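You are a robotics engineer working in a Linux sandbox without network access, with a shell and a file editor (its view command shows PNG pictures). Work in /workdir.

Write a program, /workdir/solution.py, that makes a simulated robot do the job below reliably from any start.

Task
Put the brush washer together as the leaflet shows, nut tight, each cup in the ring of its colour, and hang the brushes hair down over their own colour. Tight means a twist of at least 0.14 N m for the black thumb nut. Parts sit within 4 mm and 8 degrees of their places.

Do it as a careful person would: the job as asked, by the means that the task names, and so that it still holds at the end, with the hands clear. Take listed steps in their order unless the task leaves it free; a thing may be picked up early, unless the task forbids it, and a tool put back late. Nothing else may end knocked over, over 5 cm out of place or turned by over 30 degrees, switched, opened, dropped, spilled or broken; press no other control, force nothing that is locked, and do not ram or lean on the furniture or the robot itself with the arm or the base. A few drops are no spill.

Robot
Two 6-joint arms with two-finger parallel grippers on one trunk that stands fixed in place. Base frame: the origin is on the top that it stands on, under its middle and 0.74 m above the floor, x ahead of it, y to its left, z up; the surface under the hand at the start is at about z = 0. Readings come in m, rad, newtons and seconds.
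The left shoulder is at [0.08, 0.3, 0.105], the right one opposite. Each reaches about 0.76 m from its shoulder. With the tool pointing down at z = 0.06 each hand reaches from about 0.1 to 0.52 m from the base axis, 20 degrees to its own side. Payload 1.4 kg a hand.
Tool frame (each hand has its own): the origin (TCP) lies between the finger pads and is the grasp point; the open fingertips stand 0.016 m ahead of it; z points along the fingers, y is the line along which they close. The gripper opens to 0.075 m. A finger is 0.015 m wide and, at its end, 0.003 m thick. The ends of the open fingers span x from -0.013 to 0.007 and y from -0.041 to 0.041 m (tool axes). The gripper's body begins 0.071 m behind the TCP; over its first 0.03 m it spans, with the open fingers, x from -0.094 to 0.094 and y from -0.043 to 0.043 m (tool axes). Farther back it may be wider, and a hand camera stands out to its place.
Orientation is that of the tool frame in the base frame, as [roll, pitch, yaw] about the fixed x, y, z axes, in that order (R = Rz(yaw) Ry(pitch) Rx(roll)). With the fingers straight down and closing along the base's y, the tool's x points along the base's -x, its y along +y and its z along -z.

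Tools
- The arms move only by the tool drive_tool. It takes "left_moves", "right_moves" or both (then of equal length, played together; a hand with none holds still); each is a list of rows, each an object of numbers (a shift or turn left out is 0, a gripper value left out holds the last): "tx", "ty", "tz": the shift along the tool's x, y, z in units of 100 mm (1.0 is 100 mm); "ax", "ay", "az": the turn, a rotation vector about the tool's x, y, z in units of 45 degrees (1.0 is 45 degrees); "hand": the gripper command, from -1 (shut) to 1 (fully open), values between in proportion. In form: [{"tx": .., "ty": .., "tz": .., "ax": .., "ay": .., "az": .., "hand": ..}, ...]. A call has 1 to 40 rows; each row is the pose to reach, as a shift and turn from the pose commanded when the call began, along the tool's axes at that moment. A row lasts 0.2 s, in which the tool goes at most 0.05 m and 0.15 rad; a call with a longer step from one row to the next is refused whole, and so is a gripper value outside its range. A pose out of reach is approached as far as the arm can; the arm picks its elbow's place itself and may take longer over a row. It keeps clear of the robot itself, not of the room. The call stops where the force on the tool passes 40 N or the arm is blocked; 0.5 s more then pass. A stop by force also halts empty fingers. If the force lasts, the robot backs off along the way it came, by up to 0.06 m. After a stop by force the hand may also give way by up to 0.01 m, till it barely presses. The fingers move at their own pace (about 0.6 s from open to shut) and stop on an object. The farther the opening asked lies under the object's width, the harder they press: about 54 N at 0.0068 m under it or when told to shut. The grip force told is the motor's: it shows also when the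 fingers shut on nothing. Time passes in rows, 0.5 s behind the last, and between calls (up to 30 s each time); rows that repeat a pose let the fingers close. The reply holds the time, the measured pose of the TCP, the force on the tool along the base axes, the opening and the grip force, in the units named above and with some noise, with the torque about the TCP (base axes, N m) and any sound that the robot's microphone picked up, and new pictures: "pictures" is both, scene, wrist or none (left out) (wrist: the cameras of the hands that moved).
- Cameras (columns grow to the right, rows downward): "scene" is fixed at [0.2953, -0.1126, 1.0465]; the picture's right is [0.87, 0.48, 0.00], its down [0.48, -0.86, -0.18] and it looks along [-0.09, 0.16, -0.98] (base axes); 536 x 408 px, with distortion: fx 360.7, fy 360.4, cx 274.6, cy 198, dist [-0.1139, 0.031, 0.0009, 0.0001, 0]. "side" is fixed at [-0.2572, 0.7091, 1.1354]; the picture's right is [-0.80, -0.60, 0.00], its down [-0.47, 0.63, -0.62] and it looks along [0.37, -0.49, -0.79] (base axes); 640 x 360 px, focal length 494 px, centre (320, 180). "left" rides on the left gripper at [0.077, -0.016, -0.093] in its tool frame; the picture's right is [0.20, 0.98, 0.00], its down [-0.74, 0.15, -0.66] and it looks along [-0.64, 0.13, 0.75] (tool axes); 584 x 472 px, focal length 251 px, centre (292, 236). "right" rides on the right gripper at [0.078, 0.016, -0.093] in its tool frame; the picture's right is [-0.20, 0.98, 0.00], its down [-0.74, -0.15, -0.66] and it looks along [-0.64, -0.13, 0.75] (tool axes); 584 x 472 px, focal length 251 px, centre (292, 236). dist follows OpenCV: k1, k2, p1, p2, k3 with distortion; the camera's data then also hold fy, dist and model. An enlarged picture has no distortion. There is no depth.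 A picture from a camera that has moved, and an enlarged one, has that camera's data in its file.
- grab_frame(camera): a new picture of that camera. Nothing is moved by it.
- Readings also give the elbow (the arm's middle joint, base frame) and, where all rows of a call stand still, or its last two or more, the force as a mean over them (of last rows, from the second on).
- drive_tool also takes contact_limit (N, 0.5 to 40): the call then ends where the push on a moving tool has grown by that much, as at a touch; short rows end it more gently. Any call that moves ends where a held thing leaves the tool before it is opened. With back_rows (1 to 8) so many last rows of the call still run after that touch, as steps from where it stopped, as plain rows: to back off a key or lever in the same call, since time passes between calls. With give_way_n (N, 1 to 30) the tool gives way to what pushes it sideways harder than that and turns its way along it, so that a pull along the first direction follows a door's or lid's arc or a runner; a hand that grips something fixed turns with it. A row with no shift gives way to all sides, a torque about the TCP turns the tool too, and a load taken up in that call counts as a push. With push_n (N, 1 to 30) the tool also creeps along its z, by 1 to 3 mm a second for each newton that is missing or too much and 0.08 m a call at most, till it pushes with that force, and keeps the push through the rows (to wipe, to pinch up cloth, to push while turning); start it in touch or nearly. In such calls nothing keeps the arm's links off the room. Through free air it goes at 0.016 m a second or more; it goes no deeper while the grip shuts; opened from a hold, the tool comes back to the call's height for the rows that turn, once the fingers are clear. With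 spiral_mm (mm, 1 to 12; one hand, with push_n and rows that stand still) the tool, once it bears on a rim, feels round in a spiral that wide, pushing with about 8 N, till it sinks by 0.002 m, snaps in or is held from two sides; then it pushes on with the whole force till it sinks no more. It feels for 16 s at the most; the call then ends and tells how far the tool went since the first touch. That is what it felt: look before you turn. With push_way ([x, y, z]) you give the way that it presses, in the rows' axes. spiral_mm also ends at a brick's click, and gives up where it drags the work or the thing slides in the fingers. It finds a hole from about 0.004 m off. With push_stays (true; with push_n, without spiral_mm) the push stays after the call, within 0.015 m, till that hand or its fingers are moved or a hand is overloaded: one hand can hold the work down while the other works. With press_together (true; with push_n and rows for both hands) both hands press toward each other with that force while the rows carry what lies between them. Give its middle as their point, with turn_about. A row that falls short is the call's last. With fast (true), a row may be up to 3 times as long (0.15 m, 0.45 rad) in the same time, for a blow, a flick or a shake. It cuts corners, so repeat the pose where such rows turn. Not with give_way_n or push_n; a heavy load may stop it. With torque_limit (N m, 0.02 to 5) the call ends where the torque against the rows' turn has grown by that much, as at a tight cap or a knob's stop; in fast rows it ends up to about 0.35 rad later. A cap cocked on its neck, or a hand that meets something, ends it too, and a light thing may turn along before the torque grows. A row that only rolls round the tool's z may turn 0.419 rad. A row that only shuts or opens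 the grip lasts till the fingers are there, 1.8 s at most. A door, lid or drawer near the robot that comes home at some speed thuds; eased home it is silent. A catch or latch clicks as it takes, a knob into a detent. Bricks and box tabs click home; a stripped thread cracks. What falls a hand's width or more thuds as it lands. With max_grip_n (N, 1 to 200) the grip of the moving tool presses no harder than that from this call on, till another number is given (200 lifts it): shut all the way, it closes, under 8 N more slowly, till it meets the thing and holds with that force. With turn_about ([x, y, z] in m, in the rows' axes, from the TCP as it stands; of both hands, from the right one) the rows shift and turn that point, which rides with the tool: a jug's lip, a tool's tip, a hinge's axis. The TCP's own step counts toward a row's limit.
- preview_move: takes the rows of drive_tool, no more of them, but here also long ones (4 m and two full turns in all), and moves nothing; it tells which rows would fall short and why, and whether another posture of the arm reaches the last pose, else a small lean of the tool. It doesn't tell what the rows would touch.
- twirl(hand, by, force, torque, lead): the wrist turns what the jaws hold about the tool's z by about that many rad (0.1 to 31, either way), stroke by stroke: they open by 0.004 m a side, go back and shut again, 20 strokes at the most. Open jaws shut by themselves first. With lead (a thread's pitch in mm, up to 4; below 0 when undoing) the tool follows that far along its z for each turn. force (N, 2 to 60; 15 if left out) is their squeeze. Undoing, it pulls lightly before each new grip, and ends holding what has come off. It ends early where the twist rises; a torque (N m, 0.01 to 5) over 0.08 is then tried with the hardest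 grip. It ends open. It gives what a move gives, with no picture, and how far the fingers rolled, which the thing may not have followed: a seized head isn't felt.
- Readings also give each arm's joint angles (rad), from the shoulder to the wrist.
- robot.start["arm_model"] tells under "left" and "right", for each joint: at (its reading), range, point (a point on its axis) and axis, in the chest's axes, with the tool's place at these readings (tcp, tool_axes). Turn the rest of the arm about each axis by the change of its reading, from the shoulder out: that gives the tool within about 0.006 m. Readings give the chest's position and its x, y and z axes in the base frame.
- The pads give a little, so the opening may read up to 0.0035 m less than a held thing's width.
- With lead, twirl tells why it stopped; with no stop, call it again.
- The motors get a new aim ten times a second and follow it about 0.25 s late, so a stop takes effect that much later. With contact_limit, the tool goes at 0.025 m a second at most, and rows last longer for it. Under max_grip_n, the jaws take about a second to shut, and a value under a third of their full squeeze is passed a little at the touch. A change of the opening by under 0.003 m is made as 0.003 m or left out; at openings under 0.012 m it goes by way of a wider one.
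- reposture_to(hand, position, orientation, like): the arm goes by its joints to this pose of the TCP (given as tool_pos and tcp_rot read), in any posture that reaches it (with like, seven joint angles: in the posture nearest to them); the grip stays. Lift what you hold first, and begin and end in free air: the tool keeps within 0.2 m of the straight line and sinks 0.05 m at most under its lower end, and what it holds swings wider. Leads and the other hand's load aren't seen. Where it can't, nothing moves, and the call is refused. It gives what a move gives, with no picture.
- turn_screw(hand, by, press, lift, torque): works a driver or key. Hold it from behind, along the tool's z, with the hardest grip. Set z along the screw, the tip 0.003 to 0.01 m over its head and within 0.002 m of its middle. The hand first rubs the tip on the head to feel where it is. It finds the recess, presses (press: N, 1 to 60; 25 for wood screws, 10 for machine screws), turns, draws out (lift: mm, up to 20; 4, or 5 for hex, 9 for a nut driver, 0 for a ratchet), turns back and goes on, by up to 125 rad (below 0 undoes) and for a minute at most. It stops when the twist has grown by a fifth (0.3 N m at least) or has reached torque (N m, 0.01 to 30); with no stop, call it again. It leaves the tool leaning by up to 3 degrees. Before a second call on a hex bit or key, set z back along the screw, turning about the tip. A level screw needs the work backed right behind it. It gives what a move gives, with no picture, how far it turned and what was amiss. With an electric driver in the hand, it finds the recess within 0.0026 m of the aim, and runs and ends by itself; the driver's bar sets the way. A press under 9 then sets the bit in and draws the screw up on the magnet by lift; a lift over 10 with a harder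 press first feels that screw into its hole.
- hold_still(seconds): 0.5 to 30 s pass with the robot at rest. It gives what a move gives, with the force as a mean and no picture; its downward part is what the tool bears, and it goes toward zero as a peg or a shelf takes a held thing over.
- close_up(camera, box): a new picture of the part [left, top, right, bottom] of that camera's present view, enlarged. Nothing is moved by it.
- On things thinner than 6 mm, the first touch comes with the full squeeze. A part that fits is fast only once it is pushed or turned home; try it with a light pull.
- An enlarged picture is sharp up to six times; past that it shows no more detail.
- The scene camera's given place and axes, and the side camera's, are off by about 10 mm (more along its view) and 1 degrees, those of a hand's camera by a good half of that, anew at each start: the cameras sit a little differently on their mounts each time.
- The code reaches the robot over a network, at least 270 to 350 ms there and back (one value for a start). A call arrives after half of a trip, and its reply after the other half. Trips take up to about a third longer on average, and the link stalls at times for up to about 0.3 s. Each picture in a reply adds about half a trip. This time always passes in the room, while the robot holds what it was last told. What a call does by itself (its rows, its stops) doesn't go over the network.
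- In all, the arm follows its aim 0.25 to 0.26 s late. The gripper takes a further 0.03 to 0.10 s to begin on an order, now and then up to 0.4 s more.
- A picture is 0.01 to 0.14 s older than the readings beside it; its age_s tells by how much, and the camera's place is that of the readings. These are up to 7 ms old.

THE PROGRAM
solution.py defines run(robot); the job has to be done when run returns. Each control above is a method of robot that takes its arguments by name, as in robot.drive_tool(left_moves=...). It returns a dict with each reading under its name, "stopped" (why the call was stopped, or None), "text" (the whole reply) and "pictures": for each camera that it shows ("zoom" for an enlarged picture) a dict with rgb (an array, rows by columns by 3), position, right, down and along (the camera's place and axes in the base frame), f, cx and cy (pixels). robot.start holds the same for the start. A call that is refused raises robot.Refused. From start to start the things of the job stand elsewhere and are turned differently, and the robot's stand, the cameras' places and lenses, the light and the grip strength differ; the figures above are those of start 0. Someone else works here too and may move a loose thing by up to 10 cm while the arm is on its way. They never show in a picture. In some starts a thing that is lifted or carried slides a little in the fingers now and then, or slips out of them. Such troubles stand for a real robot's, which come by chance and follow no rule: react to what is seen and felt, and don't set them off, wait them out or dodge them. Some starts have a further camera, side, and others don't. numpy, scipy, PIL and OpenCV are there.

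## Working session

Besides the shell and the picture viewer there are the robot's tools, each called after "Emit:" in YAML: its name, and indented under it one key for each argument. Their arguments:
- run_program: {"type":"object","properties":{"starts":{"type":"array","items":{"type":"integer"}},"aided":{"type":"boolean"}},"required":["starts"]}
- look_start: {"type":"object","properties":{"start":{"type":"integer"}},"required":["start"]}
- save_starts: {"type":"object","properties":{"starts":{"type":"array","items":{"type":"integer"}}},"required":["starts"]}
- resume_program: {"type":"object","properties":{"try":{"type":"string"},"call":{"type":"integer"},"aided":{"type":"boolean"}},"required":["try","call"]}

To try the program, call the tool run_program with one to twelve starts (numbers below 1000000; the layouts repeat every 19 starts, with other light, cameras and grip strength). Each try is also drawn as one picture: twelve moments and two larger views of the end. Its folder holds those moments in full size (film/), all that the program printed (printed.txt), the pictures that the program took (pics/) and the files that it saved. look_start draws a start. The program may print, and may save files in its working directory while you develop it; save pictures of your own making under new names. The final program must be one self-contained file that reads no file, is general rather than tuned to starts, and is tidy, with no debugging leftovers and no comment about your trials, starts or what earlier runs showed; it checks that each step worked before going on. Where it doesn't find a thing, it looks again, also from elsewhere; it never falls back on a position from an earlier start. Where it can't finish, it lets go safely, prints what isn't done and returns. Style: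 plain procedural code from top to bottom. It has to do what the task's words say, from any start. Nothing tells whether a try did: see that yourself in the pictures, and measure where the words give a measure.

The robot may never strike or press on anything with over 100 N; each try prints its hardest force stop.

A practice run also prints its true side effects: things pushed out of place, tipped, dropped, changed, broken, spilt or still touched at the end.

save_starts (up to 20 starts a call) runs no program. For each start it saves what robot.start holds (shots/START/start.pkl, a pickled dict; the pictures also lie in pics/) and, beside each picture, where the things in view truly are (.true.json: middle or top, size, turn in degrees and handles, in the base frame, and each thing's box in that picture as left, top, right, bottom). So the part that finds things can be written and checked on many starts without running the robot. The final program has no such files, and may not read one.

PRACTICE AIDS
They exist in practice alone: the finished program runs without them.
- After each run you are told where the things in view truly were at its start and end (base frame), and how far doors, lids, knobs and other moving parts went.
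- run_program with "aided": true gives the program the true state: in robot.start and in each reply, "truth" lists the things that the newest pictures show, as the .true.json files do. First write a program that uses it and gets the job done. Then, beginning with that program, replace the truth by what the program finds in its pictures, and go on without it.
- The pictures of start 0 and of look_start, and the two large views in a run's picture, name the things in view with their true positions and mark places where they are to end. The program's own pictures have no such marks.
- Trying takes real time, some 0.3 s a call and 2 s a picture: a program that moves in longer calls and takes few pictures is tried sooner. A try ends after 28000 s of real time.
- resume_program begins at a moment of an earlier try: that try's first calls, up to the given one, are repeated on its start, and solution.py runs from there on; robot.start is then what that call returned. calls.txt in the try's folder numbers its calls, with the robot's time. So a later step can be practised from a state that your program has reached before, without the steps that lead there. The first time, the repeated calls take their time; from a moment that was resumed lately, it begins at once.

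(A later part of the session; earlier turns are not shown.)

```bash
cd /workdir; cat src/4b_sight.py src/4c_find.py
```

```text
# ---------------------------------------------------------------- pictures

def camera_pose(picture):
    axes = np.array([picture["right"], picture["down"], picture["along"]]).T
    return frame(Rotation.from_matrix(axes).as_matrix(), picture["position"])


def view_of(picture, pose, own_hand=None):
    """A picture made ready for fitting, with the balls of the arms that stand in it."""
    balls = [placed_balls(tool_pose(hand), hand_balls(hand, ARMS[hand]["width"], camera=False))
             if hand == own_hand else robot_balls(hand, ARMS[hand]["q"], hand_balls(hand, ARMS[hand]["width"]))
             for hand in HANDS]
    return dict(image=cv2.GaussianBlur(picture["rgb"].astype(np.float32), (0, 0), 0.8), pose=pose,
                f=picture["f"], centre=np.array([picture["cx"], picture["cy"]]), balls=np.vstack(balls), slopes={})


def project(view, points):
    local = (points - view["pose"][:3, 3]) @ view["pose"][:3, :3]
    return view["centre"] + view["f"] * local[..., :2] / local[..., 2:].clip(0.01)


def in_picture(view, pixels, border=6):
    return ((pixels > border) & (pixels < np.array(view["image"].shape[1::-1]) - border)).all(-1)


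def enlarged(camera, pose, point, zoom):
    """Close-up of the part of the camera's picture round a point."""
    lens = CELL["lenses"][camera]
    size = lens["size"]
    corner = np.clip(project(dict(lens, pose=pose), point) - size / zoom / 2, 0, size - size / zoom)
    box = [*corner.tolist(), *(corner + size / zoom).tolist()]
    return CELL["robot"].close_up(camera=camera, box=box)["pictures"]["zoom"]


def hand_view(hand, point=None, zoom=1.6):
    """A new picture of the hand's camera: all of it, or enlarged round a point."""
    arm = ARMS[hand]
    if point is None:
        picture = CELL["robot"].grab_frame(camera=hand)["pictures"][hand]
    else:
        picture = enlarged(hand, tool_pose(hand) @ arm["mount"], point, zoom)
    arm["q"] = angles(shifted(camera_pose(picture) @ np.linalg.inv(MOUNTS[hand]), -SHOULDERS[hand]))
    return view_of(picture, tool_pose(hand) @ arm["mount"], hand)


def scene_view(point=None):
    """A new picture of the scene camera: enlarged round a point, or all of it pieced together."""
    if point is not None:
        return view_of(enlarged("scene", CELL["scene"], point, 3), CELL["scene"])
    lens = CELL["lenses"]["scene"]
    size, (cx, cy) = lens["size"], 3 * lens["centre"]
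    whole = dict(rgb=np.zeros((*(size[::-1] * 3), 3), np.float32), f=2.8 * lens["f"], cx=cx, cy=cy)
    for corner in grid_of(*np.outer(size, [0.32, 0, 0.64])):
        box = [*corner.tolist(), *(corner + 0.36 * size).tolist()]
        tile = CELL["robot"].close_up(camera="scene", box=box)["pictures"]["zoom"]
        scale = whole["f"] / tile["f"]
        shift = [whole[c] - 0.5 - scale * (tile[c] - 0.5) for c in ("cx", "cy")]
        layer = cv2.warpAffine(np.dstack([tile["rgb"], np.ones(size[::-1])]).astype(np.float32),
                               np.c_[scale * np.eye(2), shift], tuple(3 * size))
        covered, filled = layer[..., 3] > 0.999, whole["rgb"].any(2)
        both = covered & filled
        gain = np.median((whole["rgb"][both] + 1) / (layer[both, :3] + 1), 0) if both.any() else 1
        whole["rgb"][covered & ~filled] = gain * layer[covered & ~filled, :3]
    return view_of(whole, CELL["scene"])


def across_edges(view, points):
    """Pixels of the edge points, and the picture's directions across the edges, out of the thing."""
    pixels = project(view, points[:, :3])
    along, out = (project(view, points[:, :3] + 1e-6 * points[:, k:k + 3]) - pixels for k in (3, 6))
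    normals = along[:, ::-1] * [1, -1] / (length(along)[:, None] + 1e-15)
    return pixels, normals * np.where(np.einsum("ij,ij->i", normals, out) < 0, -1, 1)[:, None]


def contrast(steps, shades):
    """How much the colour steps from outside to inside look like the expected ones."""
    return np.where(shades.any(-1), np.einsum("...c,...c->...", steps, shades), 0.45 * length(steps))


def scan(view, thing, trials, grain, keep=3):
    """The poses whose outlines suit the picture best. trials: pairs of a pose and shifts for it."""
    trials = [(turn, shifts) for turn, shifts in trials if len(shifts)]
    if not trials:
        return []
    distance = length(trials[0][0][:3, 3] + trials[0][1].mean(0) - view["pose"][:3, 3])
    blur = float(np.round(np.clip(0.6 * grain * view["f"] / distance, 1, 8)))
    if blur not in view["slopes"]:
        smooth = cv2.GaussianBlur(np.log(view["image"] + 30), (0, 0), blur)
        slopes = np.stack(np.gradient(smooth, axis=(1, 0)), 2) * -2.5 * blur
        slopes[[0, -1]] = slopes[:, [0, -1]] = 0
        view["slopes"][blur] = slopes
    slopes, limit = view["slopes"][blur], np.array(view["image"].shape[1::-1]) - 1
    found = []
    for turn, shifts in trials:
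        cells = np.floor((shifts - shifts.min(0)) / max(0.1, distance / 4)) @ [1, 100, 0]
        for cell in np.unique(cells):
            best = shifts[cells == cell]
            middle = best.mean(0)
            points = outline(view, thing, shifted(turn, middle))
            normals = across_edges(view, points)[1]
            for part in (slice(0, None, max(1, len(points) // 22)), slice(None)):
                places = points[part, :3] + (best - middle)[:, None]
                column, row = np.moveaxis(project(view, places).clip(0, limit).astype(int), -1, 0)
                steps = (slopes[row, column] * normals[part, :, None]).sum(2)
                scores = np.tanh(contrast(steps, points[part, 9:]) / 0.12).mean(1)
                order = np.argsort(-scores)[:max(40, len(best) // 25)]
                best, scores = best[order], scores[order]
            found += [(score, shifted(turn, shift)) for score, shift in zip(scores[:25], best)]
    poses = []
    for _, pose in sorted(found, key=lambda item: -item[0])[:400]:
        if len(poses) < keep and all(length(gap(pose, other) * [1, 1, 1, 0.04, 0.04, 0.04]) > 0.015 for other in poses):
            poses.append(pose)
    return poses


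def nearest_edges(view, points, reach):
    """For each edge point: its pixel, the way across, how far off the picture's edge lies, and its strength."""
    pixels, normals = across_edges(view, points)
    offsets = np.arange(-reach - 1.5, reach + 1.6, 0.5)
    tracks = (pixels[:, None] + offsets[:, None] * normals[:, None] - 0.5).astype(np.float32)
    aside = (normals[:, None, ::-1] * [1.3, -1.3]).astype(np.float32)
    colours = sum(cv2.remap(view["image"], tracks + k * aside, None, cv2.INTER_LINEAR, borderMode=cv2.BORDER_REPLICATE)
                  for k in (-1, 0, 1)) / 3
    steps = (colours[:, :-4] - colours[:, 4:]) / (colours.mean(1, keepdims=True) + 30)
    strength = contrast(steps, points[:, None, 9:])
    before, at, after, offsets = strength[:, :-2], strength[:, 1:-1], strength[:, 2:], offsets[3:-3]
    peaks = np.where((at >= before) & (at > after), np.tanh(at / 0.25), -1)
    pick = np.arange(len(points)), (peaks * (1 - 0.5 * (offsets / reach) ** 2)).argmax(1)
    bend = np.minimum(before[pick] - 2 * at[pick] + after[pick], -1e-6)
    off = offsets[pick[1]] + (0.25 * (before[pick] - after[pick]) / bend).clip(-0.5, 0.5)
    return pixels, normals, off, np.where(peaks[pick] > 0, at[pick], 0)


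def fit(sights, pose, spread, pivot=None, solids=(), reach=3.0):
    """Move the pose until the outlines lie on the pictures' edges.

    sights: (view, thing) pairs. spread: how far the pose may be off, in mm and degrees, along and
    about the pivot's axes. Returns the pose and the share of the edge points that were met.
    """
    pivot = frame(p=pose[:3, 3]) if pivot is None else pivot
    held, x = np.linalg.inv(pivot) @ pose, np.zeros(6)
    stiffness = np.diag(1 / (np.multiply(spread, [MM] * 3 + [DEG] * 3) + 1e-7) ** 2)
    for step, share in enumerate((1, 1, 0.7, 0.5, 0.35, 0.25, 0, 0, 0)):
        moved = pivot @ nudge(x)
        if step in (0, 3, 6):
            shown, total = [], 0
            for view, thing in sights:
                points = outline(view, thing, moved @ held)
                total += len(points)
                points = points[in_picture(view, project(view, points[:, :3]))
                                & ~hidden(points[:, :3], view["pose"][:3, 3], solids, view["balls"])]
                shown.append((view, points, np.linalg.inv(moved)))
            if min(len(points) for _, points, _ in shown) < 10:
                return pose, 0.0
        slopes, offs, weights, met = [], [], [], []
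        for view, points, back in shown:
            D = moved @ back
            points = np.c_[carry(D, points[:, :3]), points[:, 3:6] @ D[:3, :3].T, points[:, 6:9] @ D[:3, :3].T, points[:, 9:]]
            scale = view["f"] * MM / np.median(length(points[:, :3] - view["pose"][:3, 3]))
            pixels, normals, off, strength = nearest_edges(view, points, max(2.0, 0.8 * scale, share * reach * scale))
            trials = [carry(pivot @ nudge(x + d) @ np.linalg.inv(moved), points[:, :3]) for d in 1e-5 * np.eye(6)]
            slopes.append(np.einsum("knd,nd->nk", project(view, np.array(trials)) - pixels, normals) / 1e-5)
            offs.append(off)
            weights.append(np.c_[np.tanh(strength / 0.1), 0 * off + max(0.6, 0.3 * scale, 0.4 * share * reach * scale)])
            met.append((strength > 0.035) & (np.abs(off) < max(1.3, 0.65 * scale)))
        slopes, offs, (trust, noise) = np.vstack(slopes), np.concatenate(offs), np.vstack(weights).T
        change = np.zeros(6)
        for _ in range(3):
            weight = 0.3 * trust / (noise ** 2 + (offs - slopes @ change) ** 2)
            change = np.linalg.solve(slopes.T * weight @ slopes + stiffness, slopes.T @ (weight * offs) - stiffness @ x)
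        x = x + change
    met = np.concatenate(met)
    return pivot @ nudge(x) @ held, met.sum() / max(len(met), 0.25 * total, 16)


# ---------------------------------------------------------------- finding things

# core: height of the thing's middle on its axis; marks, shade, by: spots on it and how they stand
# out from the table; headings: the turns to try, in degrees; lies: height of the axis as it lies;
# beside: spots next to it that are darker than it.
LOOKS = {
    "base": dict(core=12, marks=[[-76, 0, 12], [38, 66, 12], [38, -66, 12], [-30, 0, 12]], shade="white", by=0.1,
                 headings=np.arange(0, 360, 10)),
    "cup": dict(core=45, marks=[[0, 0, 45]], shade="white", by=0.0, headings=[0]),
    "grid": dict(core=7, marks=[[0, 0, 7]], shade="dark", by=0.08, headings=[0]),
    "nut": dict(core=16, marks=[[0, 0, 16]], shade="dark", by=0.08, headings=[0]),
    "hanger": dict(core=20, marks=[[52, 0, 10], [-26, 45, 10], [-26, -45, 10]], shade="white", by=0.12,
                   headings=np.arange(0, 120, 6)),
    "post": dict(core=55, marks=[[0, -8, 55], [0, -8, 10], [0, -8, 88]], shade="white", by=0.05,
                 beside=[[15, 0, 55], [-15, 0, 55], [0, 0, -7], [0, 0, 122], [15, 0, 10], [-15, 0, 10]],
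                 headings=np.arange(0, 360, 4), lies=8),
    "brush": dict(core=90, marks=[[0, 0, 90], [0, 0, 60], [0, 0, 120]], shade=None, by=0.2,
                  headings=np.arange(0, 360, 5), lies=22),
}
GOOD_FITS = {"base": 0.6, "cup": 0.55, "grid": 0.62, "nut": 0.7, "hanger": 0.6, "post": 0.45, "brush": 0.62}


def core_of(kind, pose):
    return carry(pose, LOOKS[kind]["core"] * MM * UP)


def resting_poses(kind):
    """The thing at rest over the origin, turned every way."""
    look = LOOKS[kind]
    R = spin(2, np.array(look["headings"]) * DEG)
    if "lies" not in look:
        return frame(R)
    R = R @ spin(1, 90 * DEG) @ spin(2, -90 * DEG)
    return frame(R, (look["lies"] * UP - look["core"] * R[:, :, 2]) * MM)


def turned_about(pose, point, angle):
    """The pose turned about the vertical through a point."""
    return frame(spin(2, angle), point) @ frame(p=-point) @ pose


def colours_at(view, points):
    pixels = project(view, points)
    column, row = pixels.clip(0, np.array(view["image"].shape[1::-1]) - 1).astype(int).T
    return np.log(view["image"][row, column] + 30)


def has_its_colour(view, thing, pose):
    if not thing["colour"]:
        return True
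    cup = thing["kind"] == "cup"
    spots = carry(pose, MM * (circle(26, 45, "any", 40)[:, :3] if cup else np.outer(np.arange(52, 160, 3), UP)))
    spots = spots[in_picture(view, project(view, spots)) & ~hidden(spots, view["pose"][:3, 3], [], view["balls"])]
    hues = colours_at(view, spots) @ np.array([SHADES[colour] for colour in COLOURS]).T
    own = COLOURS.index(thing["colour"])
    lead = hues[:, own] - np.delete(hues, own, 1).max(1)
    return len(lead) > 4 and np.median(lead) > (0 if cup else 0.2)


def is_taken(name, pose):
    """Whether another thing of its kind is known to be at this pose."""
    kind = THINGS[name]["kind"]
    return any(other != name and thing["kind"] == kind and thing["pose"] is not None
               and length(core_of(kind, thing["pose"]) - core_of(kind, pose)) < 0.02 for other, thing in THINGS.items())


def search(view, name, trials, grain, spread):
    """Where the thing is in this view, going by the given trial poses; None if it isn't seen."""
    thing = THINGS[name]
    best = (GOOD_FITS[thing["kind"]], None)
    twins = sum(other["kind"] == thing["kind"] for other in THINGS.values())
    for start in scan(view, thing, trials, grain, keep=3 + twins):
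        if is_taken(name, start):
            continue
        pivot = frame(p=core_of(thing["kind"], start))
        pose, share = fit([(view, thing)], start, spread, pivot, known_solids([name]), reach=1.5 * grain / MM)
        dev_candidate(view, name, pose, share)  #DEV
        if share > best[0] and has_its_colour(view, thing, pose) and not is_taken(name, pose):
            best = (share, pose)
        if share > 0.85 and best[1] is pose:
            break
    return best[1]


def table_spots(step):
    """Points on the table within reach of the arms."""
    spots = grid_of(np.arange(0.02, 0.69, step), np.arange(-0.45, 0.65, step), [0.0])
    if THINGS["leaflet"]["pose"] is not None:
        x, y, _ = carry(np.linalg.inv(THINGS["leaflet"]["pose"]), spots).T
        spots = spots[(x < 0) | (y > 0.2)]
    return spots[np.minimum(*[length(spots - SHOULDERS[hand]) for hand in HANDS]) < 0.7]


def search_table(view, name, unknown_height=False):
    """Look for the thing wherever the view shows the table."""
    thing = THINGS[name]
    look, spots = LOOKS[thing["kind"]], table_spots(0.003)
    spots = spots[in_picture(view, project(view, spots))]
    if not len(spots):
        return None
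    shade = SHADES[look["shade"] or thing["colour"]]
    table = np.median(colours_at(view, spots), 0)
    for solid in known_solids([name]) if thing["kind"] != "brush" else []:
        for height in (0.004, 0.022):
            spots = spots[distance_to(solid, spots + height * UP) > 0.003]
    turns, trials = resting_poses(thing["kind"]), []
    if "lies" in look:
        middle = colours_at(view, spots + carry(turns[0], np.array(look["marks"][0]) * MM)) - table
        grey = np.abs(middle @ np.array([SHADES["red"], SHADES["yellow"]]).T - 0.08).max(1) < 0.16
        spots = spots[(middle @ shade > look["by"]) & (grey | bool(thing["colour"]))]
    for turn in turns:
        likely, marks = spots, carry(turn, np.array(look["marks"]) * MM)
        for mark in marks:
            likely = likely[(colours_at(view, likely + mark) - table) @ shade > look["by"]]
        for spot in look.get("beside", []):
            step = colours_at(view, likely + marks[0]) - colours_at(view, likely + carry(turn, np.array(spot) * MM))
            likely = likely[step @ shade > 0.1]
        trials.append((turn, likely))
    return search(view, name, trials, 0.003, [6, 6, 30 if unknown_height else 3, 0.7, 0.7, 6 * (len(turns) > 1)])


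def search_near(view, name, wide=False):
    """Look for the thing where it should be, or within a hand's breadth of there."""
    thing = THINGS[name]
    kind, pose = thing["kind"], thing["pose"]
    oriented = len(LOOKS[kind]["headings"]) > 1
    turns = np.array(LOOKS[kind]["headings"] if wide else [0, -4, 4] if oriented else [0]) * DEG
    reach, grain = (0.12, 0.004) if wide else (0.02, 0.002)
    steps = np.arange(-reach, reach + 1e-6, grain)
    trials = [(turned_about(pose, core_of(kind, pose), turn), grid_of(steps, steps, [0.0])) for turn in turns]
    loose = 2.5 if is_lying(pose) else 1
    return search(view, name, trials, grain, [6, 6, loose, 0.2 * loose, 0.2 * loose, 5 * oriented])


def find_leaflet(view):
    shifts = grid_of(np.arange(0.4, 0.68, 0.007), np.arange(-0.2, 0.3, 0.007), [0.0])
    trials = [(frame(spin(2, turn * DEG)), shifts) for turn in range(-12, 13, 3)]
    fits = [fit([(view, THINGS["leaflet"])], start, [8, 8, 3, 1, 3, 3], reach=10)
            for start in scan(view, THINGS["leaflet"], trials, 0.008)]
    pose, share = max(fits, key=lambda item: item[1])
    dev_candidate(view, "leaflet", pose, share)  #DEV
    return pose if share > 0.4 else None


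def note_pose(name, pose):
    """Remember where a thing is; what is seated on the base goes along with it."""
    if name == "base" and THINGS[name]["pose"] is not None:
        change = pose @ np.linalg.inv(THINGS[name]["pose"])
        for thing in THINGS.values():
            if thing["seated"]:
                thing["pose"] = change @ thing["pose"]
    THINGS[name]["pose"] = pose


def level(pose, height=0.0):
    return frame(spin(2, heading(pose[:3, 0])), [*pose[:2, 3], height])


def note_rack():
    """The rack is known from the brushes that lie in it."""
    for thing in THINGS.values():
        if thing["kind"] == "brush" and thing["pose"] is not None:
            tip = frame(spin(2, heading(thing["pose"][:3, 2])), thing["pose"][:3, 3] * [1, 1, 0])
            CELL["rack"] += [block(half, 16, 0, top, tip @ frame(p=[x * MM, 0, 0]))
                             for x, half, top in ((85, 40, 5), (57, 4, 22), (114, 4, 22))]
```

```bash
cd /workdir; cat src/5_plan.py src/5b_calib.py
```

```text
# ---------------------------------------------------------------- grasps

# at: place of the grip on the thing's axis; below: how far the fingertips reach under it;
# width and open: finger opening on the thing and on the way to it; force: squeeze in N;
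# depth: how far the thing goes into its seat; turns: its equal turns about its axis;
# twist: how many degrees it may turn about that axis as the fingers close.
GRIPS = {
    "cup": dict(at=[35], below=11, width=54, open=75, force=14, depth=7, turns=24, twist=0),
    "grid": dict(at=[47], below=8, width=12, open=30, force=20, depth=43, turns=24, twist=0),
    "post": dict(at=[80, 68], below=6, width=18.4, open=38, force=45, depth=24, turns=6, twist=8),
    "hanger": dict(at=[16.5], below=5, width=33, open=50, force=35, depth=32, turns=3, twist=3),
    "nut": dict(at=[8], below=6, width=28, open=44, force=25, depth=0, turns=24, twist=0),
    "brush": dict(at=[94, 132], below=10, width=10.5, open=24, force=30, depth=71.5, turns=36, twist=0),
}
HOVER = 0.065


def is_lying(pose):
    return abs(pose[2, 2]) < 0.5


def grasp_poses(kind, pose):
    """Tool poses that hold the thing where it stands or lies, and their tilts."""
    grip = GRIPS[kind]
    if is_lying(pose):
        yaws, tilts = heading(pose[:3, 2]) + np.array([0, np.pi]), np.arange(-35, 46, 5)
    else:
        yaws, tilts = np.arange(24) * 15 * DEG, np.array([0, 8, 16, 24, 32, -12])
    yaw, tilt, at = grid_of(yaws, tilts * DEG, np.array(grip["at"]) * MM).T
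    R = pointing_down(yaw, tilt)
    points = pose[:3, 3] + at[:, None] * pose[:3, 2]
    below = np.minimum(grip["below"] * MM, points[:, 2] - 0.002)
    bite = 0.016 - (below - 0.0062 * np.abs(np.sin(tilt))) / np.cos(tilt)
    return frame(R, points - bite[:, None] * R[:, :, 2]), tilt


def rating(hand, poses, rises, opening, without, margin=0.02):
    """How well the hand can work at each pose and at these heights over it; under 0 it cannot."""
    q = np.stack([joints_for(hand, shifted(poses, rise * UP)) for rise in rises])
    score = np.minimum((joint_room(q).min(0) - margin) / 0.2, 1)
    for row in q:
        able = np.flatnonzero(score > 0)
        if len(able):
            free = clearance(hand, row[able], opening, without=without)
            score[able] = np.minimum(score[able], 0.1 + free / 0.01)
    return score


def seat_poses(kind, seat, grip):
    """Tool poses that bring the held thing into its seat, one for each equal turn."""
    turns = 1 if is_lying(seat) else GRIPS[kind]["turns"]
    return seat @ frame(spin(2, np.arange(turns) * 2 * np.pi / turns)) @ np.linalg.inv(grip)


def best_seat_pose(hand, name, seat, grip):
    """Best way to set the held thing down: (rating, tool pose)."""
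    kind = THINGS[name]["kind"]
    poses = seat_poses(kind, seat, grip)
    on_washer = seat[2, 3] > 0.008 and not is_lying(seat)
    opening = (GRIPS[kind]["width"] + 11) * MM
    if kind == "nut" and on_washer:
        upright = poses[0, 2, 2] < -np.cos(5 * DEG)
        room = np.nan_to_num(np.abs(joints_for(hand, poses)[:, 5]), nan=9)
        score = np.minimum(rating(hand, poses, [-0.012], opening, [name], -0.15), 1 - room / 2) * upright
        return score.max(), poses[score.argmax()]
    top = GRIPS[kind]["depth"] * MM + 0.008 if on_washer else 0.03
    score = rating(hand, poses, (0, top / 2, top), opening, [name])
    to_middle = THINGS["base"]["pose"][:2, 3] - seat[:2, 3]
    score = np.where(score > 0, score + 0.02 * (1 - poses[:, :2, 0] @ to_middle / 0.3), score)
    return score.max(), poses[score.argmax()]


def within_reach(hand, tool):
    """The pose, or one with the held thing in the same place and the tool tilted until the arm can reach it."""
    grip = ARMS[hand]["grip"]
    point = (tool @ grip)[:3, 3]
    sideways = np.cross(point - SHOULDERS[hand], UP) / length((point - SHOULDERS[hand])[:2])
    for tilt in np.arange(0, 26) * DEG:
        pose = frame(p=point) @ nudge(np.r_[0, 0, 0, tilt * sideways]) @ frame(p=-point) @ tool
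        if joint_room(joints_for(hand, pose)) > 0.005:
            return pose
    raise Trouble("the pose is out of reach")


def best_grasp(name, pose, seat):
    """Best way to take a thing from its pose to a seat: (rating, hand, pose in the tool)."""
    kind = THINGS[name]["kind"]
    poses, tilts = grasp_poses(kind, pose)
    best = (0, None, None)
    for hand in HANDS:
        score = rating(hand, poses, (0, 0.025, HOVER), GRIPS[kind]["open"] * MM, [name])
        if not is_lying(pose):
            score -= 0.3 * np.abs(tilts) * score.clip(0)
        tried = set()
        for k in np.argsort(-score):
            if score[k] <= best[0]:
                break
            if tilts[k] in tried and GRIPS[kind]["turns"] > 6 and not is_lying(pose):
                continue
            tried.add(tilts[k])
            grip = np.linalg.inv(poses[k]) @ pose
            total = score[k] * (1 - abs(tilts[k]) if seat is None else min(1, best_seat_pose(hand, name, seat, grip)[0]))
            if total > best[0]:
                best = (total, hand, grip)
    return best


def relay_spot(hand, name, seat):
    """A free pose on the table where this hand can set the held thing down and a hand can take it to its seat."""
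    kind, grip = THINGS[name]["kind"], ARMS[hand]["grip"]
    turns = resting_poses(kind)
    if kind == "brush":
        turns = shifted(turns, -0.0125 * UP)
    if is_lying(turns[0]):
        turns = turns[::4] @ frame(spin(2, heading(-grip[2, :3]) - heading(turns[0, 2, :3])))
    spots = frame(p=grid_of(np.arange(0.14, 0.5, 0.03), np.arange(-0.15, 0.46, 0.03), [0.0]))
    spots = (spots[:, None] @ turns[:1 if not is_lying(turns[0]) else None]).reshape(-1, 4, 4)
    balls = placed_balls(spots, np.array(BULK[kind]) * MM)
    centres = balls[..., :3].reshape(-1, 3)
    free = np.min([distance_to(solid, centres) for solid in known_solids([name])], 0) - balls[..., 3].ravel()
    free[Delaunay(CELL["area"]).find_simplex(centres[:, :2]) < 0] = 0
    spots = spots[free.reshape(len(spots), -1).min(1) > 0.022]
    if is_lying(turns[0]) and len(spots):
        spots = spots[joint_room(joints_for(hand, spots @ np.linalg.inv(grip))) > 0.05]
    best, order = (0, None), CELL["rng"].permutation(len(spots))
    for spot in spots[order[:60]]:
        score = min(1, best_seat_pose(hand, name, spot, grip)[0])
        if score > best[0]:
            score *= best_grasp(name, spot, seat)[0]
            best = max(best, (score, spot), key=lambda item: item[0])
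        if best[0] > 0.6:
            break
    if best[1] is None:
        raise Trouble(f"there is no place to lay the {name} down")
    dev_note("relay", name, best[0], best[1][:3, 3] / MM, heading(best[1][:3, 2]) / DEG)  #DEV
    return best[1]


# ---------------------------------------------------------------- calibration

def calibrate_camera(hand):
    """Find how the camera sits on the hand from pictures of the fingers."""
    arm, sights = ARMS[hand], []
    for opening in (0.03, WIDEST):
        width = set_fingers(hand, opening)
        view = hand_view(hand, carry(tool_pose(hand), [0, 0, -0.008]), 1.25)
        sights.append((dict(view, pose=MOUNTS[hand], balls=()), dict(kind="fingers", opening=width)))
    steps = np.arange(-0.0165, 0.017, 0.0015)
    starts = [start for view, fingers in sights
              for start in scan(view, fingers, [(np.eye(4), grid_of(steps, steps, steps))], 0.001, keep=2)]
    fits = [fit(sights, start, [8, 8, 8, 0.5, 0.5, 0.5], np.eye(4), reach=2.5) for start in starts]
    seen, share = max(fits, key=lambda item: item[1])
    dev_note("fingers", hand, share, gap(np.eye(4), seen) / ([MM] * 3 + [DEG] * 3), views=sights, pose=seen)  #DEV
    if share < 0.6:
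        raise Trouble(f"the {hand} camera does not show the fingers")
    arm["mount"] = np.linalg.inv(seen) @ MOUNTS[hand]


def viewpoints(hand, point, count, distances=(0.2, 0.3)):
    """Joint angles, unlike each other, at which the hand's camera shows the point over the fingers."""
    rng = CELL["rng"]
    R = pointing_down(rng.uniform(-np.pi, np.pi, 4000), rng.uniform(-30, 50, 4000) * DEG) \
        @ spin(0, rng.uniform(-25, 25, 4000) * DEG)
    ahead = ARMS[hand]["mount"][:3, 3] + np.outer(rng.uniform(*distances, 4000), [-0.36, 0, 0.93])
    poses = frame(R, point - np.einsum("nij,nj->ni", R, ahead))
    q = joints_for(hand, poses)
    q = q[(joint_room(q) > 0.1) & (np.abs(q[:, 4]) < 1.1) & (np.abs(q[:, 5]) < 1.6)][:150]
    q = q[clearance(hand, q, WIDEST, floor=HEADROOM) > 0.025] if len(q) else q
    if not len(q):
        raise Trouble("there is no place to look from")
    chosen = [q[length(q - READY).argmin()]]
    while len(chosen) < count:
        chosen.append(q[length((q[:, None] - chosen) * [2, 2, 2, 1.5, 1, 0.7]).min(1).argmax()])
    ordered = chosen[:1]
    for _ in chosen[1:]:
        ordered.append(min((c for c in chosen if not any(c is d for d in ordered)),
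                           key=lambda c: length(c - ordered[-1])))
    return ordered


def solve_arm(hand, sightings, mount):
    """Fit joint offsets, shoulder and camera to the base as seen from several postures. Returns the worst miss."""
    arm, base = ARMS[hand], THINGS["base"]["pose"]
    q, seen = (np.array(column) for column in zip(*sightings))
    spread = np.r_[np.array([0.5, 0.5, 1, 3, 1.5, 2.5]) * DEG, [0.01] * 3, [0.0006] * 3, [0.25 * DEG] * 3,
                   0.04, 0.04, 4 * DEG]
    noise = np.r_[0.0005, 0.0005, 0.0007, [0.25 * DEG] * 3]

    def unpack(x):
        x = x * spread
        return x[:6], SHOULDERS[hand] + x[6:9], mount @ nudge(x[9:15]), base @ nudge([*x[15:17], 0, 0, 0, x[17]])

    def misses(x):
        offsets, origin, camera, pose = unpack(x)
        at_ready = links(READY + offsets)[3][:3, 3] + origin - links(READY)[3][:3, 3] - SHOULDERS[hand]
        return np.r_[(gap(pose, shifted(links(q + offsets)[3], origin) @ camera @ seen) / noise).ravel(),
                     x, at_ready / 0.004]

    solution = least_squares(misses, np.zeros(len(spread)), max_nfev=30)
    arm["offsets"], arm["origin"], arm["mount"], pose = unpack(solution.x)
    note_pose("base", pose)
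    dev_note("solve", hand, len(q), np.abs(solution.fun[:6 * len(q)]).max(), arm["offsets"] / DEG, (arm["origin"] - SHOULDERS[hand]) / MM, solution.x[9:15], pose[:2, 3] / MM)  #DEV
    return np.abs(solution.fun[:6 * len(q)]).max()


def calibrate_arm(hand):
    """Look at the base from several sides to learn where the tool truly is at given readings."""
    arm, base = ARMS[hand], THINGS["base"]
    mount, sightings = arm["mount"], []
    arm.update(offsets=np.zeros(6), origin=SHOULDERS[hand])
    try:
        for q in viewpoints(hand, base["pose"][:3, 3], 5):
            travel(hand, q)
            view = hand_view(hand, base["pose"][:3, 3], 1.3)
            reach = 0.06 if len(sightings) < 2 else 0.03
            steps = np.arange(-reach, reach + 1e-6, 0.004)
            trials = [(turned_about(base["pose"], base["pose"][:3, 3], turn * DEG),
                       grid_of(steps, steps, np.arange(-2, 3) * reach / 4)) for turn in (-6, 0, 6)]
            pose = search(view, "base", trials, 0.004, [15, 15, 15, 5, 5, 5])
            if pose is None:
                raise Trouble("the base is not where it was")
            pose = fit([(view, base)], pose, [15, 15, 15, 5, 5, 5], reach=2)[0]
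            sightings.append((arm["q"], np.linalg.inv(view["pose"]) @ pose))
            if solve_arm(hand, sightings, mount) > 5:
                raise Trouble("the views of the base do not agree")
    except Trouble:
        arm.update(offsets=np.zeros(6), origin=SHOULDERS[hand], mount=mount)
        raise
```

```bash
cd /workdir; cat src/6_job.py; cat dev/mk.sh dev/dog.py dev/ed.py dev/lib.py dev/mock.py
```

```text
# ---------------------------------------------------------------- looking round

def rest(hand):
    if np.abs(ARMS[hand]["q"] - RESTS[hand]).max() > 0.1:
        travel(hand, RESTS[hand])


def work_with(hand):
    """Make room for this hand."""
    rest(HANDS[1 - HANDS.index(hand)])


def survey():
    """Find all things with the scene camera, whose height is taken from the size of the base."""
    for hand in HANDS:
        rest(hand)
    view = scene_view()
    base = search_table(view, "base", unknown_height=True)
    if base is not None:
        sight = base[:3, 3] - view["pose"][:3, 3]
        view["pose"] = CELL["scene"] = shifted(view["pose"], -sight * base[2, 3] / sight[2])
    THINGS["leaflet"]["pose"] = find_leaflet(view)
    for kind in ("base", "cup", "grid", "hanger", "brush", "post", "nut"):
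        for name, thing in THINGS.items():
            if thing["kind"] == kind:
                thing["pose"] = search_table(view, name)
        if kind == "brush":
            note_rack()
    CELL["area"] = [thing["pose"][:2, 3] for name, thing in THINGS.items()
                    if thing["pose"] is not None and name != "leaflet"]
    dev_survey(view)  #DEV


def align_scene_camera():
    """Shift the scene camera, and all that it saw, to where the hand's camera saw the base."""
    base = THINGS["base"]["pose"]
    seen = search_near(scene_view(base[:3, 3]), "base", wide=True)
    shift = np.zeros(3) if seen is None else (base - seen)[:3, 3] * [1, 1, 0]
    dev_note("align", shift / MM)  #DEV
    if length(shift) < 0.05:
        CELL["scene"] = shifted(CELL["scene"], shift)
        CELL["rack"] = [(shifted(at, shift), *shape) for at, *shape in CELL["rack"]]
        for name, thing in THINGS.items():
            if name != "base" and thing["pose"] is not None:
                thing["pose"] = shifted(thing["pose"], shift)


def find(name):
    """Look for a thing that is not where it was: from above, then with the hands' cameras."""
    thing = THINGS[name]
    for hand in HANDS:
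        rest(hand)
    last = thing["pose"] if thing["pose"] is not None else thing["last"]
    pose = None if last is None else search_table(scene_view(last[:3, 3]), name)
    if pose is None:
        pose = search_table(scene_view(), name)
    spots = grid_of([0.2, 0.42], [-0.2, 0.05, 0.3, 0.48], [0.0])
    for spot in sorted(spots, key=lambda spot: 0 if last is None else length(spot - last[:3, 3])):
        if pose is None:
            hand = HANDS[spot[1] < 0]
            work_with(hand)
            travel(hand, viewpoints(hand, spot, 1, (0.25, 0.35))[0])
            pose = search_table(hand_view(hand), name)
    if pose is None:
        raise Trouble(f"the {name} is nowhere to be seen")
    note_pose(name, pose)
    thing["lost"] = False


def look_at(hand, name, view=None):
    """Take the thing's pose from the hand's camera. Returns how far it is from where it was thought to be."""
    thing = THINGS[name]
    before = thing["pose"]
    pose = search_near(view or hand_view(hand, core_of(thing["kind"], before)), name)
    if pose is None:
        pose = search_near(hand_view(hand), name, wide=True)
    if pose is None:
        thing["lost"] = True
        raise Trouble(f"the {name} is not where it was")
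    note_pose(name, pose)
    dev_seen(name, before, pose)  #DEV
    return length(gap(before, pose) * [1, 1, 1, 0, 0, 0]) + 0.06 * length(gap(before, pose)[3:])


def grip_pivot(hand):
    """Frame at the grip, in the tool's: z along the held thing, y across the fingers."""
    arm = ARMS[hand]
    axis, origin = arm["grip"][:3, 2], arm["grip"][:3, 3]
    across = np.cross([0, 1, 0], axis) / length(np.cross([0, 1, 0], axis))
    pads = np.array([0, 0, 0.008])
    return frame(np.array([across, np.cross(axis, across), axis]).T, origin + axis * (axis @ (pads - origin)))


def look_in_hand(hand, view):
    """Take from the picture how the held thing sits in the fingers."""
    arm, tool = ARMS[hand], tool_pose(hand)
    thing = THINGS[arm["holds"]]
    spread = [1.5, 0.4, 1.5, 0.7, 3, GRIPS[thing["kind"]]["twist"]]
    pivot, held = tool @ grip_pivot(hand), tool @ arm["grip"]
    pose, share = fit([(view, thing)], held, spread, pivot)
    if share < 0.75:
        steps = np.arange(-0.012, 0.0121, 0.0015)
        shifts = grid_of(steps, [0.0], steps) @ pivot[:3, :3].T
        trials = [(pivot @ frame(spin(1, turn * DEG)) @ np.linalg.inv(pivot) @ held, shifts) for turn in range(-24, 25, 3)]
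        for start in scan(view, thing, trials, 0.0015):
            other = fit([(view, thing)], start, spread, pivot)
            if other[1] > share + 0.15:
                pose, share = other
    dev_held(hand, view, pose, share, gap(pivot, pose @ np.linalg.inv(held) @ pivot))  #DEV
    if share > 0.4:
        arm["grip"] = np.linalg.inv(tool) @ pose


# ---------------------------------------------------------------- taking and setting down

def check_hold(hand):
    """Raise if the thing has left the fingers."""
    arm = ARMS[hand]
    name = arm["holds"]
    if name and arm["width"] < 0.55 * GRIPS[THINGS[name]["kind"]]["width"] * MM:
        THINGS[name].update(last=tool_pose(hand) @ arm["grip"], lost=True)
        arm["holds"] = None
        raise Trouble(f"the {name} has slipped out of the fingers")


def pick(hand, name, grip):
    arm, thing = ARMS[hand], THINGS[name]
    sizes = GRIPS[thing["kind"]]
    work_with(hand)
    hover = shifted(thing["pose"] @ np.linalg.inv(grip), HOVER * UP)
    travel(hand, joints_for(hand, hover), sizes["open"] * MM)
    if look_at(hand, name) > 0.02:
        raise Trouble(f"the {name} has been moved")
    tool = thing["pose"] @ np.linalg.inv(grip)
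    slide(hand, shifted(tool, 0.7 * HOVER * UP))
    stop = settle(hand, tool, (1.8, 1.8, 1.5), contact_limit=6)
    if stop and tool_pose(hand)[2, 3] > tool[2, 3] + 0.003:
        slide(hand, shifted(tool, HOVER * UP))
        raise Trouble(f"the fingers met something on their way down to the {name}")
    width = set_fingers(hand, 0, sizes["force"])
    dev_note("gripped", name, width / MM, gap(tool, tool_pose(hand)) / ([MM] * 3 + [DEG] * 3))  #DEV
    if not -4.5 < width / MM - sizes["width"] < 2:
        set_fingers(hand, sizes["open"] * MM)
        slide(hand, shifted(tool, HOVER * UP))
        raise Trouble(f"the fingers have not got the {name}")
    arm.update(holds=name, grip=np.linalg.inv(tool_pose(hand)) @ thing["pose"])
    arm["grip"] = shifted(arm["grip"], [0, -grip_pivot(hand)[1, 3], 0])
    thing.update(pose=None, seated=False)
    slide(hand, shifted(tool, HOVER * UP), 0.012)
    check_hold(hand)
    look_in_hand(hand, hand_view(hand, carry(tool_pose(hand), np.zeros(3)), 1.25))


def let_go(hand):
    """Open the fingers a little and draw them clear of the thing."""
    arm, tool = ARMS[hand], tool_pose(hand)
    name = arm["holds"]
    thing = THINGS[name]
    thing["pose"], arm["holds"] = tool @ arm["grip"], None
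    set_fingers(hand, min(WIDEST, (GRIPS[thing["kind"]]["width"] + 11) * MM))
    standing_rod = thing["kind"] in ("post", "brush") and not is_lying(thing["pose"])
    ways = [-0.04 * tool[:3, 2], -0.03 * tool[:3, 2] + 0.02 * UP] if standing_rod else \
        [HOVER * UP, 0.045 * UP, 0.03 * UP, 0.015 * UP]
    rooms = [joint_room(joints_for(hand, shifted(tool, way))) for way in ways]
    slide(hand, shifted(tool, ways[np.argmax(np.minimum(rooms, 0))]), 0.01)


def lay_down(hand, spot):
    """Set the held thing on the table, to take it anew."""
    arm = ARMS[hand]
    name = arm["holds"]
    tool = best_seat_pose(hand, name, spot, arm["grip"])[1]
    travel(hand, joints_for(hand, shifted(tool, HOVER * UP)))
    check_hold(hand)
    slide(hand, shifted(tool, 0.012 * UP))
    slide(hand, shifted(tool, -0.0015 * UP), 0.004, contact_limit=4)
    check_hold(hand)
    dev_note("laid", name, gap(tool, tool_pose(hand)) / ([MM] * 3 + [DEG] * 3))  #DEV
    if tool_pose(hand)[2, 3] > tool[2, 3] + 0.008:
        slide(hand, shifted(tool, HOVER * UP))
        CELL["rack"].append(tube(0, 30, 0, 30, frame(p=spot[:3, 3] * [1, 1, 0])))
        raise Trouble("something lies on the spot")
    let_go(hand)
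    look_at(hand, name)


def seat_of(name):
    thing = THINGS[name]
    return THINGS[thing["host"]]["pose"] @ thing["seat"]


def sight_seat(hand, name):
    """Look at the washer and the held thing in one picture."""
    host = THINGS[name]["host"]
    middle = (seat_of(name)[:3, 3] + THINGS["base"]["pose"][:3, 3] + 2 * tool_pose(hand)[:3, 3]) / 4
    view = hand_view(hand, middle, 1.15)
    look_in_hand(hand, view)
    THINGS[name]["pose"] = tool_pose(hand) @ ARMS[hand]["grip"]
    try:
        base = search_near(view, "base")
        if base is not None:
            note_pose("base", base)
        if host != "base" or base is None:
            look_at(hand, host, view)
    finally:
        THINGS[name]["pose"] = None


def bring_over_seat(hand, name):
    """Hold the thing just over its seat. Returns the tool's pose with the thing home."""
    arm, depth = ARMS[hand], GRIPS[THINGS[name]["kind"]]["depth"] * MM
    tool = best_seat_pose(hand, name, seat_of(name), arm["grip"])[1]
    turn = np.linalg.inv(seat_of(name)) @ tool @ arm["grip"]
    work_with(hand)
    travel(hand, joints_for(hand, within_reach(hand, shifted(tool, (depth + 0.02) * UP))))
    for _ in range(4):
        check_hold(hand)
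        sight_seat(hand, name)
        tool = level(seat_of(name), seat_of(name)[2, 3]) @ turn @ np.linalg.inv(arm["grip"])
        above = shifted(tool, (depth + 0.005) * UP)
        off = gap(tool_pose(hand) @ arm["grip"], above @ arm["grip"])
        dev_note("over", name, off / ([MM] * 3 + [DEG] * 3))  #DEV
        if length(off[:2]) > 0.02:
            raise Trouble("the washer has been moved")
        if length(off[:2]) < 0.002 and abs(off[2]) < 0.005 and length(off[3:]) < 2 * DEG:
            return tool
        settle(hand, within_reach(hand, above), (1.2, 1.2, 2.5), contact_limit=5)
    raise Trouble(f"the {name} does not come to rest over its seat")


def insert(hand, name):
    """Lower the held thing into its seat and let go of it."""
    arm, thing = ARMS[hand], THINGS[name]
    depth = GRIPS[thing["kind"]]["depth"] * MM
    tool = bring_over_seat(hand, name)
    slide(hand, shifted(tool, -0.002 * UP), 0.004, contact_limit=5)
    check_hold(hand)
    short = tool_pose(hand)[2, 3] - tool[2, 3]
    dev_note("lowered", name, (tool_pose(hand) - tool)[:3, 3] / MM)  #DEV
    if short > 0.0028:
        feel_in(hand)
        check_hold(hand)
        short = tool_pose(hand)[2, 3] - tool[2, 3]
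        dev_note("felt", name, (tool_pose(hand) - tool)[:3, 3] / MM)  #DEV
    if short > 0.0028:
        slide(hand, shifted(tool, (depth + 0.015) * UP))
        raise Trouble(f"the {name} does not go into its seat")
    let_go(hand)
    check_seated(hand, name)


def feel_in(hand):
    arm = ARMS[hand]
    drive(hand, np.array([arm["aim"]] * 2), push_n=8, spiral_mm=3, push_way=(-tool_pose(hand)[2, :3]).tolist())
    forget_aim(hand)


def check_seated(hand, name):
    thing = THINGS[name]
    seat = seat_of(name)
    view = hand_view(hand, core_of(thing["kind"], seat), 1.15)
    pose, share = fit([(view, thing)], thing["pose"], [3, 3, 3, 3, 3, 3], solids=known_solids([name]), reach=4)
    off = np.r_[pose[:3, 3] - seat[:3, 3], np.arccos(min(1, pose[2, 2]))]
    dev_checked(view, name, pose, share, off)  #DEV
    thing.update(pose=frame(level(pose)[:3, :3], [*pose[:2, 3], seat[2, 3]]), seated=True)


def fit_in(name):
    """Bring one thing to its seat, whatever happens to it on the way."""
    thing = THINGS[name]
    for _ in range(8):
        try:
            for needed in ("base", name):
                if THINGS[needed]["lost"] or THINGS[needed]["pose"] is None and holder_of(needed) is None:
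                    find(needed)
            hand = holder_of(name)
            if hand is None:
                _, hand, grip = best_grasp(name, thing["pose"], seat_of(name))
                if hand is None:
                    _, hand, grip = best_grasp(name, thing["pose"], None)
                if hand is None:
                    raise Trouble(f"no hand can take the {name}")
                pick(hand, name, grip)
            if best_seat_pose(hand, name, seat_of(name), ARMS[hand]["grip"])[0] <= 0:
                lay_down(hand, relay_spot(hand, name, seat_of(name)))
                continue
            (screw_on if name == "nut" else insert)(hand, name)
            return True
        except Trouble as trouble:
            print(f"{name}: {trouble}")
            dev_trouble(name, trouble)  #DEV
    return False


def holder_of(name):
    return next((hand for hand in HANDS if ARMS[hand]["holds"] == name), None)


def screw_on(hand, name):
    bring_over_seat(hand, name)
    dev_nut(hand)  #DEV


# ---------------------------------------------------------------- the job

def start_up(robot):
    cv2.setNumThreads(1)
    pictures = robot.start["pictures"]
    CELL.update(robot=robot, rng=np.random.default_rng(0), rack=[], scene=camera_pose(pictures["scene"]), lenses={
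        camera: dict(size=np.array(picture["rgb"].shape[1::-1]), f=picture["f"], centre=np.array([picture["cx"], picture["cy"]]))
        for camera, picture in pictures.items()})
    for hand in HANDS:
        ARMS[hand] = dict(offsets=np.zeros(6), origin=SHOULDERS[hand], mount=MOUNTS[hand], holds=None, grip=None)
    take_readings(robot.start)
    for hand in HANDS:
        forget_aim(hand)

    def add(name, kind, colour=None, host=None, seat=None):
        THINGS[name] = dict(kind=kind, colour=colour, host=host, seat=seat, pose=None, last=None, lost=False, seated=False)

    add("leaflet", "leaflet")
    add("base", "base")
    for k, colour in enumerate(COLOURS):
        add(f"{colour} cup", "cup", colour, "base", around(k, 52) @ frame(p=[0, 0, 0.012]))
    for colour in COLOURS:
        add(f"grid for the {colour} cup", "grid", None, f"{colour} cup", frame(p=[0, 0, 0.002]))
    add("post", "post", None, "base", frame(p=[0, 0, 0.012]))
    add("hanger", "hanger", None, "post", frame(p=[0, 0, 0.094]))
    add("nut", "nut", None, "hanger", frame(p=[0, 0, 0.032]))
    for k, colour in enumerate(COLOURS):
        for which, side in zip(("first", "second"), (-1, 1) if k < 2 else (1, -1)):
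            add(f"{which} {colour} brush", "brush", colour, "hanger", around(k, 52) @ frame(p=[0, side * 0.015, -0.0615]))


def prepare():
    survey()
    for hand in HANDS:
        work_with(hand)
        for _ in range(4):
            try:
                if THINGS["base"]["pose"] is None or THINGS["base"]["lost"]:
                    find("base")
                calibrate_camera(hand)
                calibrate_arm(hand)
                break
            except Trouble as trouble:
                print(f"{hand} arm: {trouble}")
                THINGS["base"]["lost"] = True
        if hand == "left":
            rest(hand)
            align_scene_camera()


#!/bin/bash
# mk.sh WATCH extra...
w=$1; shift
(echo "WATCH=$w"; cat /workdir/dev/dog.py; echo; cat /workdir/src/[1-5]*.py "$@") > /workdir/solution.py
python3 -m py_compile /workdir/solution.py
import signal as _signal, os as _os
def _watchdog(*a):
    print('WATCHDOG', flush=True); _os._exit(3)
_signal.signal(_signal.SIGALRM, _watchdog); _signal.alarm(WATCH)
import glob
def sub(a,b,n=1):
    F=[f for f in sorted(glob.glob('/workdir/src/*.py')) if a in open(f).read()]
    assert len(F)==1,(F,a); s=open(F[0]).read(); assert n==0 or s.count(a)==n,(s.count(a),a); open(F[0],'w').write(s.replace(a,b))
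def between(a,b,new):
    """replace from the start of a up to (not including) b"""
    F=[f for f in sorted(glob.glob('/workdir/src/*.py')) if a in open(f).read()]
    assert len(F)==1,(F,a); s=open(F[0]).read(); i=s.index(a); j=s.index(b,i+1) if b else len(s); open(F[0],'w').write(s[:i]+new+s[j:])
def func(name,new):
    F=[f for f in sorted(glob.glob('/workdir/src/*.py')) if f'\ndef {name}(' in open(f).read()]
    assert len(F)==1,(F,name); s=open(F[0]).read(); i=s.index(f'\ndef {name}(')+1; j=s.find('\n\n\n',i); j=len(s) if j<0 else j+3
    open(F[0],'w').write(s[:i]+(new.strip('\n')+'\n\n\n' if new.strip() else '')+s[j:])
import json,time,sys,pickle,glob
for f in sorted(glob.glob('/workdir/src/[1-5]*.py')): exec(compile(open(f).read(),f,'exec'))
from mont import mont
np.set_printoptions(precision=2,suppress=True,linewidth=200); cv2.setNumThreads(1)
CAND=[]
def dev_candidate(view,name,pose,share): CAND.append((name,pose,share))
def unpack(v): return dict(v,image=v['image'].astype(np.float32),slopes={})
def lying(c,az,half,roll=0): 
    R=spin(2,az)@spin(1,np.pi/2)@spin(2,roll); return frame(R,np.array(c)-half*R[:,2])
def truths(s):
    T=json.load(open(f'/workdir/shots/{s}/pics/000_scene.true.json'))['things']; out={}
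    for cam in ('side','left','right'):
        for t in json.load(open(f'/workdir/shots/{s}/pics/000_{cam}.true.json'))['things']:
            if not any(t['centre']==u['centre'] for u in T): T.append(t)
    for t in T:
        kind=[k for k in ('base','cup','grid','post','hanger','nut','brush') if k in t['name']][0]; c=np.array(t['centre']); y=t['yaw']*DEG
        col=[k for k in COLOURS if k in t['name']]; name=(col[0]+' ' if col else '')+kind
        if kind in('grid','brush'): name+=' %d'%(1+sum(n.startswith(name) for n in out))
        if kind=='post': P=lying(c,y+np.pi,.063,np.pi/2)
        elif kind=='brush': P=lying(c,y-np.pi/2,.085)
        elif kind=='hanger': P=frame(spin(2,y+np.pi/2),np.array(t['handles'][0])*[1,1,0])
        else: P=frame(spin(2,y+np.pi/2),c*[1,1,0])
        out[name]=dict(kind=kind,pose=P,colour=col[0] if col else None)
    return out
def blank():
    THINGS.clear(); CELL.update(rack=[],rng=np.random.default_rng(0))
    for h in HANDS: ARMS[h]=dict(offsets=np.zeros(6),origin=SHOULDERS[h],mount=MOUNTS[h],q=RESTS[h],holds=None,width=.075)
    for n in ['leaflet','base']+[c+' cup' for c in COLOURS]+['grid 1','grid 2','grid 3','hanger']+[f'{c} brush {i}' for c in COLOURS for i in (1,2)]+['post','nut']:
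        w=n.split(); THINGS[n]=dict(kind=[k for k in w if k in SOLIDS][0],colour=w[0] if w[0] in COLOURS else None,pose=None)
def draw(view,items,im=None,size=1):
    im=view['image'].clip(0,255).astype(np.uint8)[:,:,::-1].copy() if im is None else im
    for thing,pose in items:
        P=outline(view,thing,pose); u,n,off,st=nearest_edges(view,P,2.5); hid=hidden(P[:,:3],view['pose'][:3,3],[],view['balls'])
        for p,o,s,h in zip(u,off,st,hid):
            if np.abs(p).max()<5000: cv2.circle(im,tuple(np.round((p-.5)*8).astype(int).tolist()),8*size,(255,0,255) if h else (0,255,0) if s>.035 and abs(o)<1.3 else (0,0,255),-1,cv2.LINE_AA,3)
    return im
import sys,json,pickle
exec(open('/workdir/solution.py').read())
class M:
    class Refused(Exception): pass
    def __init__(s,i):
        s.start=pickle.load(open(f'/workdir/shots/{i}/start.pkl','rb')); s.start['truth']=json.load(open(f'/workdir/shots/{i}/pics/000_scene.true.json'))['things']; s.n=0; s.r=dict(s.start); s.t=0
        s.T={h:frame(Rotation.from_euler('xyz',s.r[h+'_tcp_rot']).as_matrix(),s.r[h+'_tool_pos']) for h in HANDS}
    def drive_tool(s,**kw):
        s.n+=1; assert s.n<5000
        for h in HANDS:
            rows=kw.get(h+'_moves')
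            if not rows: continue
            assert len(rows)<=40; T0=last=s.T[h]; s.t+=.2*len(rows)+.9
            for r in rows:
                T=T0@nudge(np.array([r.get(k,0) for k in('tx','ty','tz','ax','ay','az')])*([.1]*3+[np.pi/4]*3)); g=gap(last,T); last=T
                assert length(g[:3])<=.05 and length(g[3:])<=.15,g
                if 'hand' in r: assert -1<=r['hand']<=1; s.r[h+'_width']=(r['hand']+1)*.0375
            s.T[h]=T; s.r[h+'_tool_pos']=T[:3,3].tolist(); s.r[h+'_tcp_rot']=Rotation.from_matrix(T[:3,:3]).as_euler('xyz').tolist()
        s.r['clock']=s.t; return dict(s.r)
    def pic(s,camera):
        p=dict(s.start['pictures'][camera])
        if camera in HANDS:
            T=s.T[camera]@MOUNTS[camera]; p.update(position=T[:3,3],right=T[:3,0],down=T[:3,1],along=T[:3,2])
        return p
    def grab_frame(s,camera): return dict(pictures={camera:s.pic(camera)})
    def close_up(s,camera,box): return dict(pictures={'zoom':s.pic(camera)})
    def reposture_to(s,hand,position,orientation,like):
        s.T[hand]=frame(Rotation.from_euler('xyz',orientation).as_matrix(),position); return dict(s.r)
    def __getattr__(s,k):
        def f(**kw): s.n+=1; return dict(s.r)
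        return f
if __name__=='__main__':
    m=M(int(sys.argv[1])); run(m); print('calls',m.n,'time',m.t)
```

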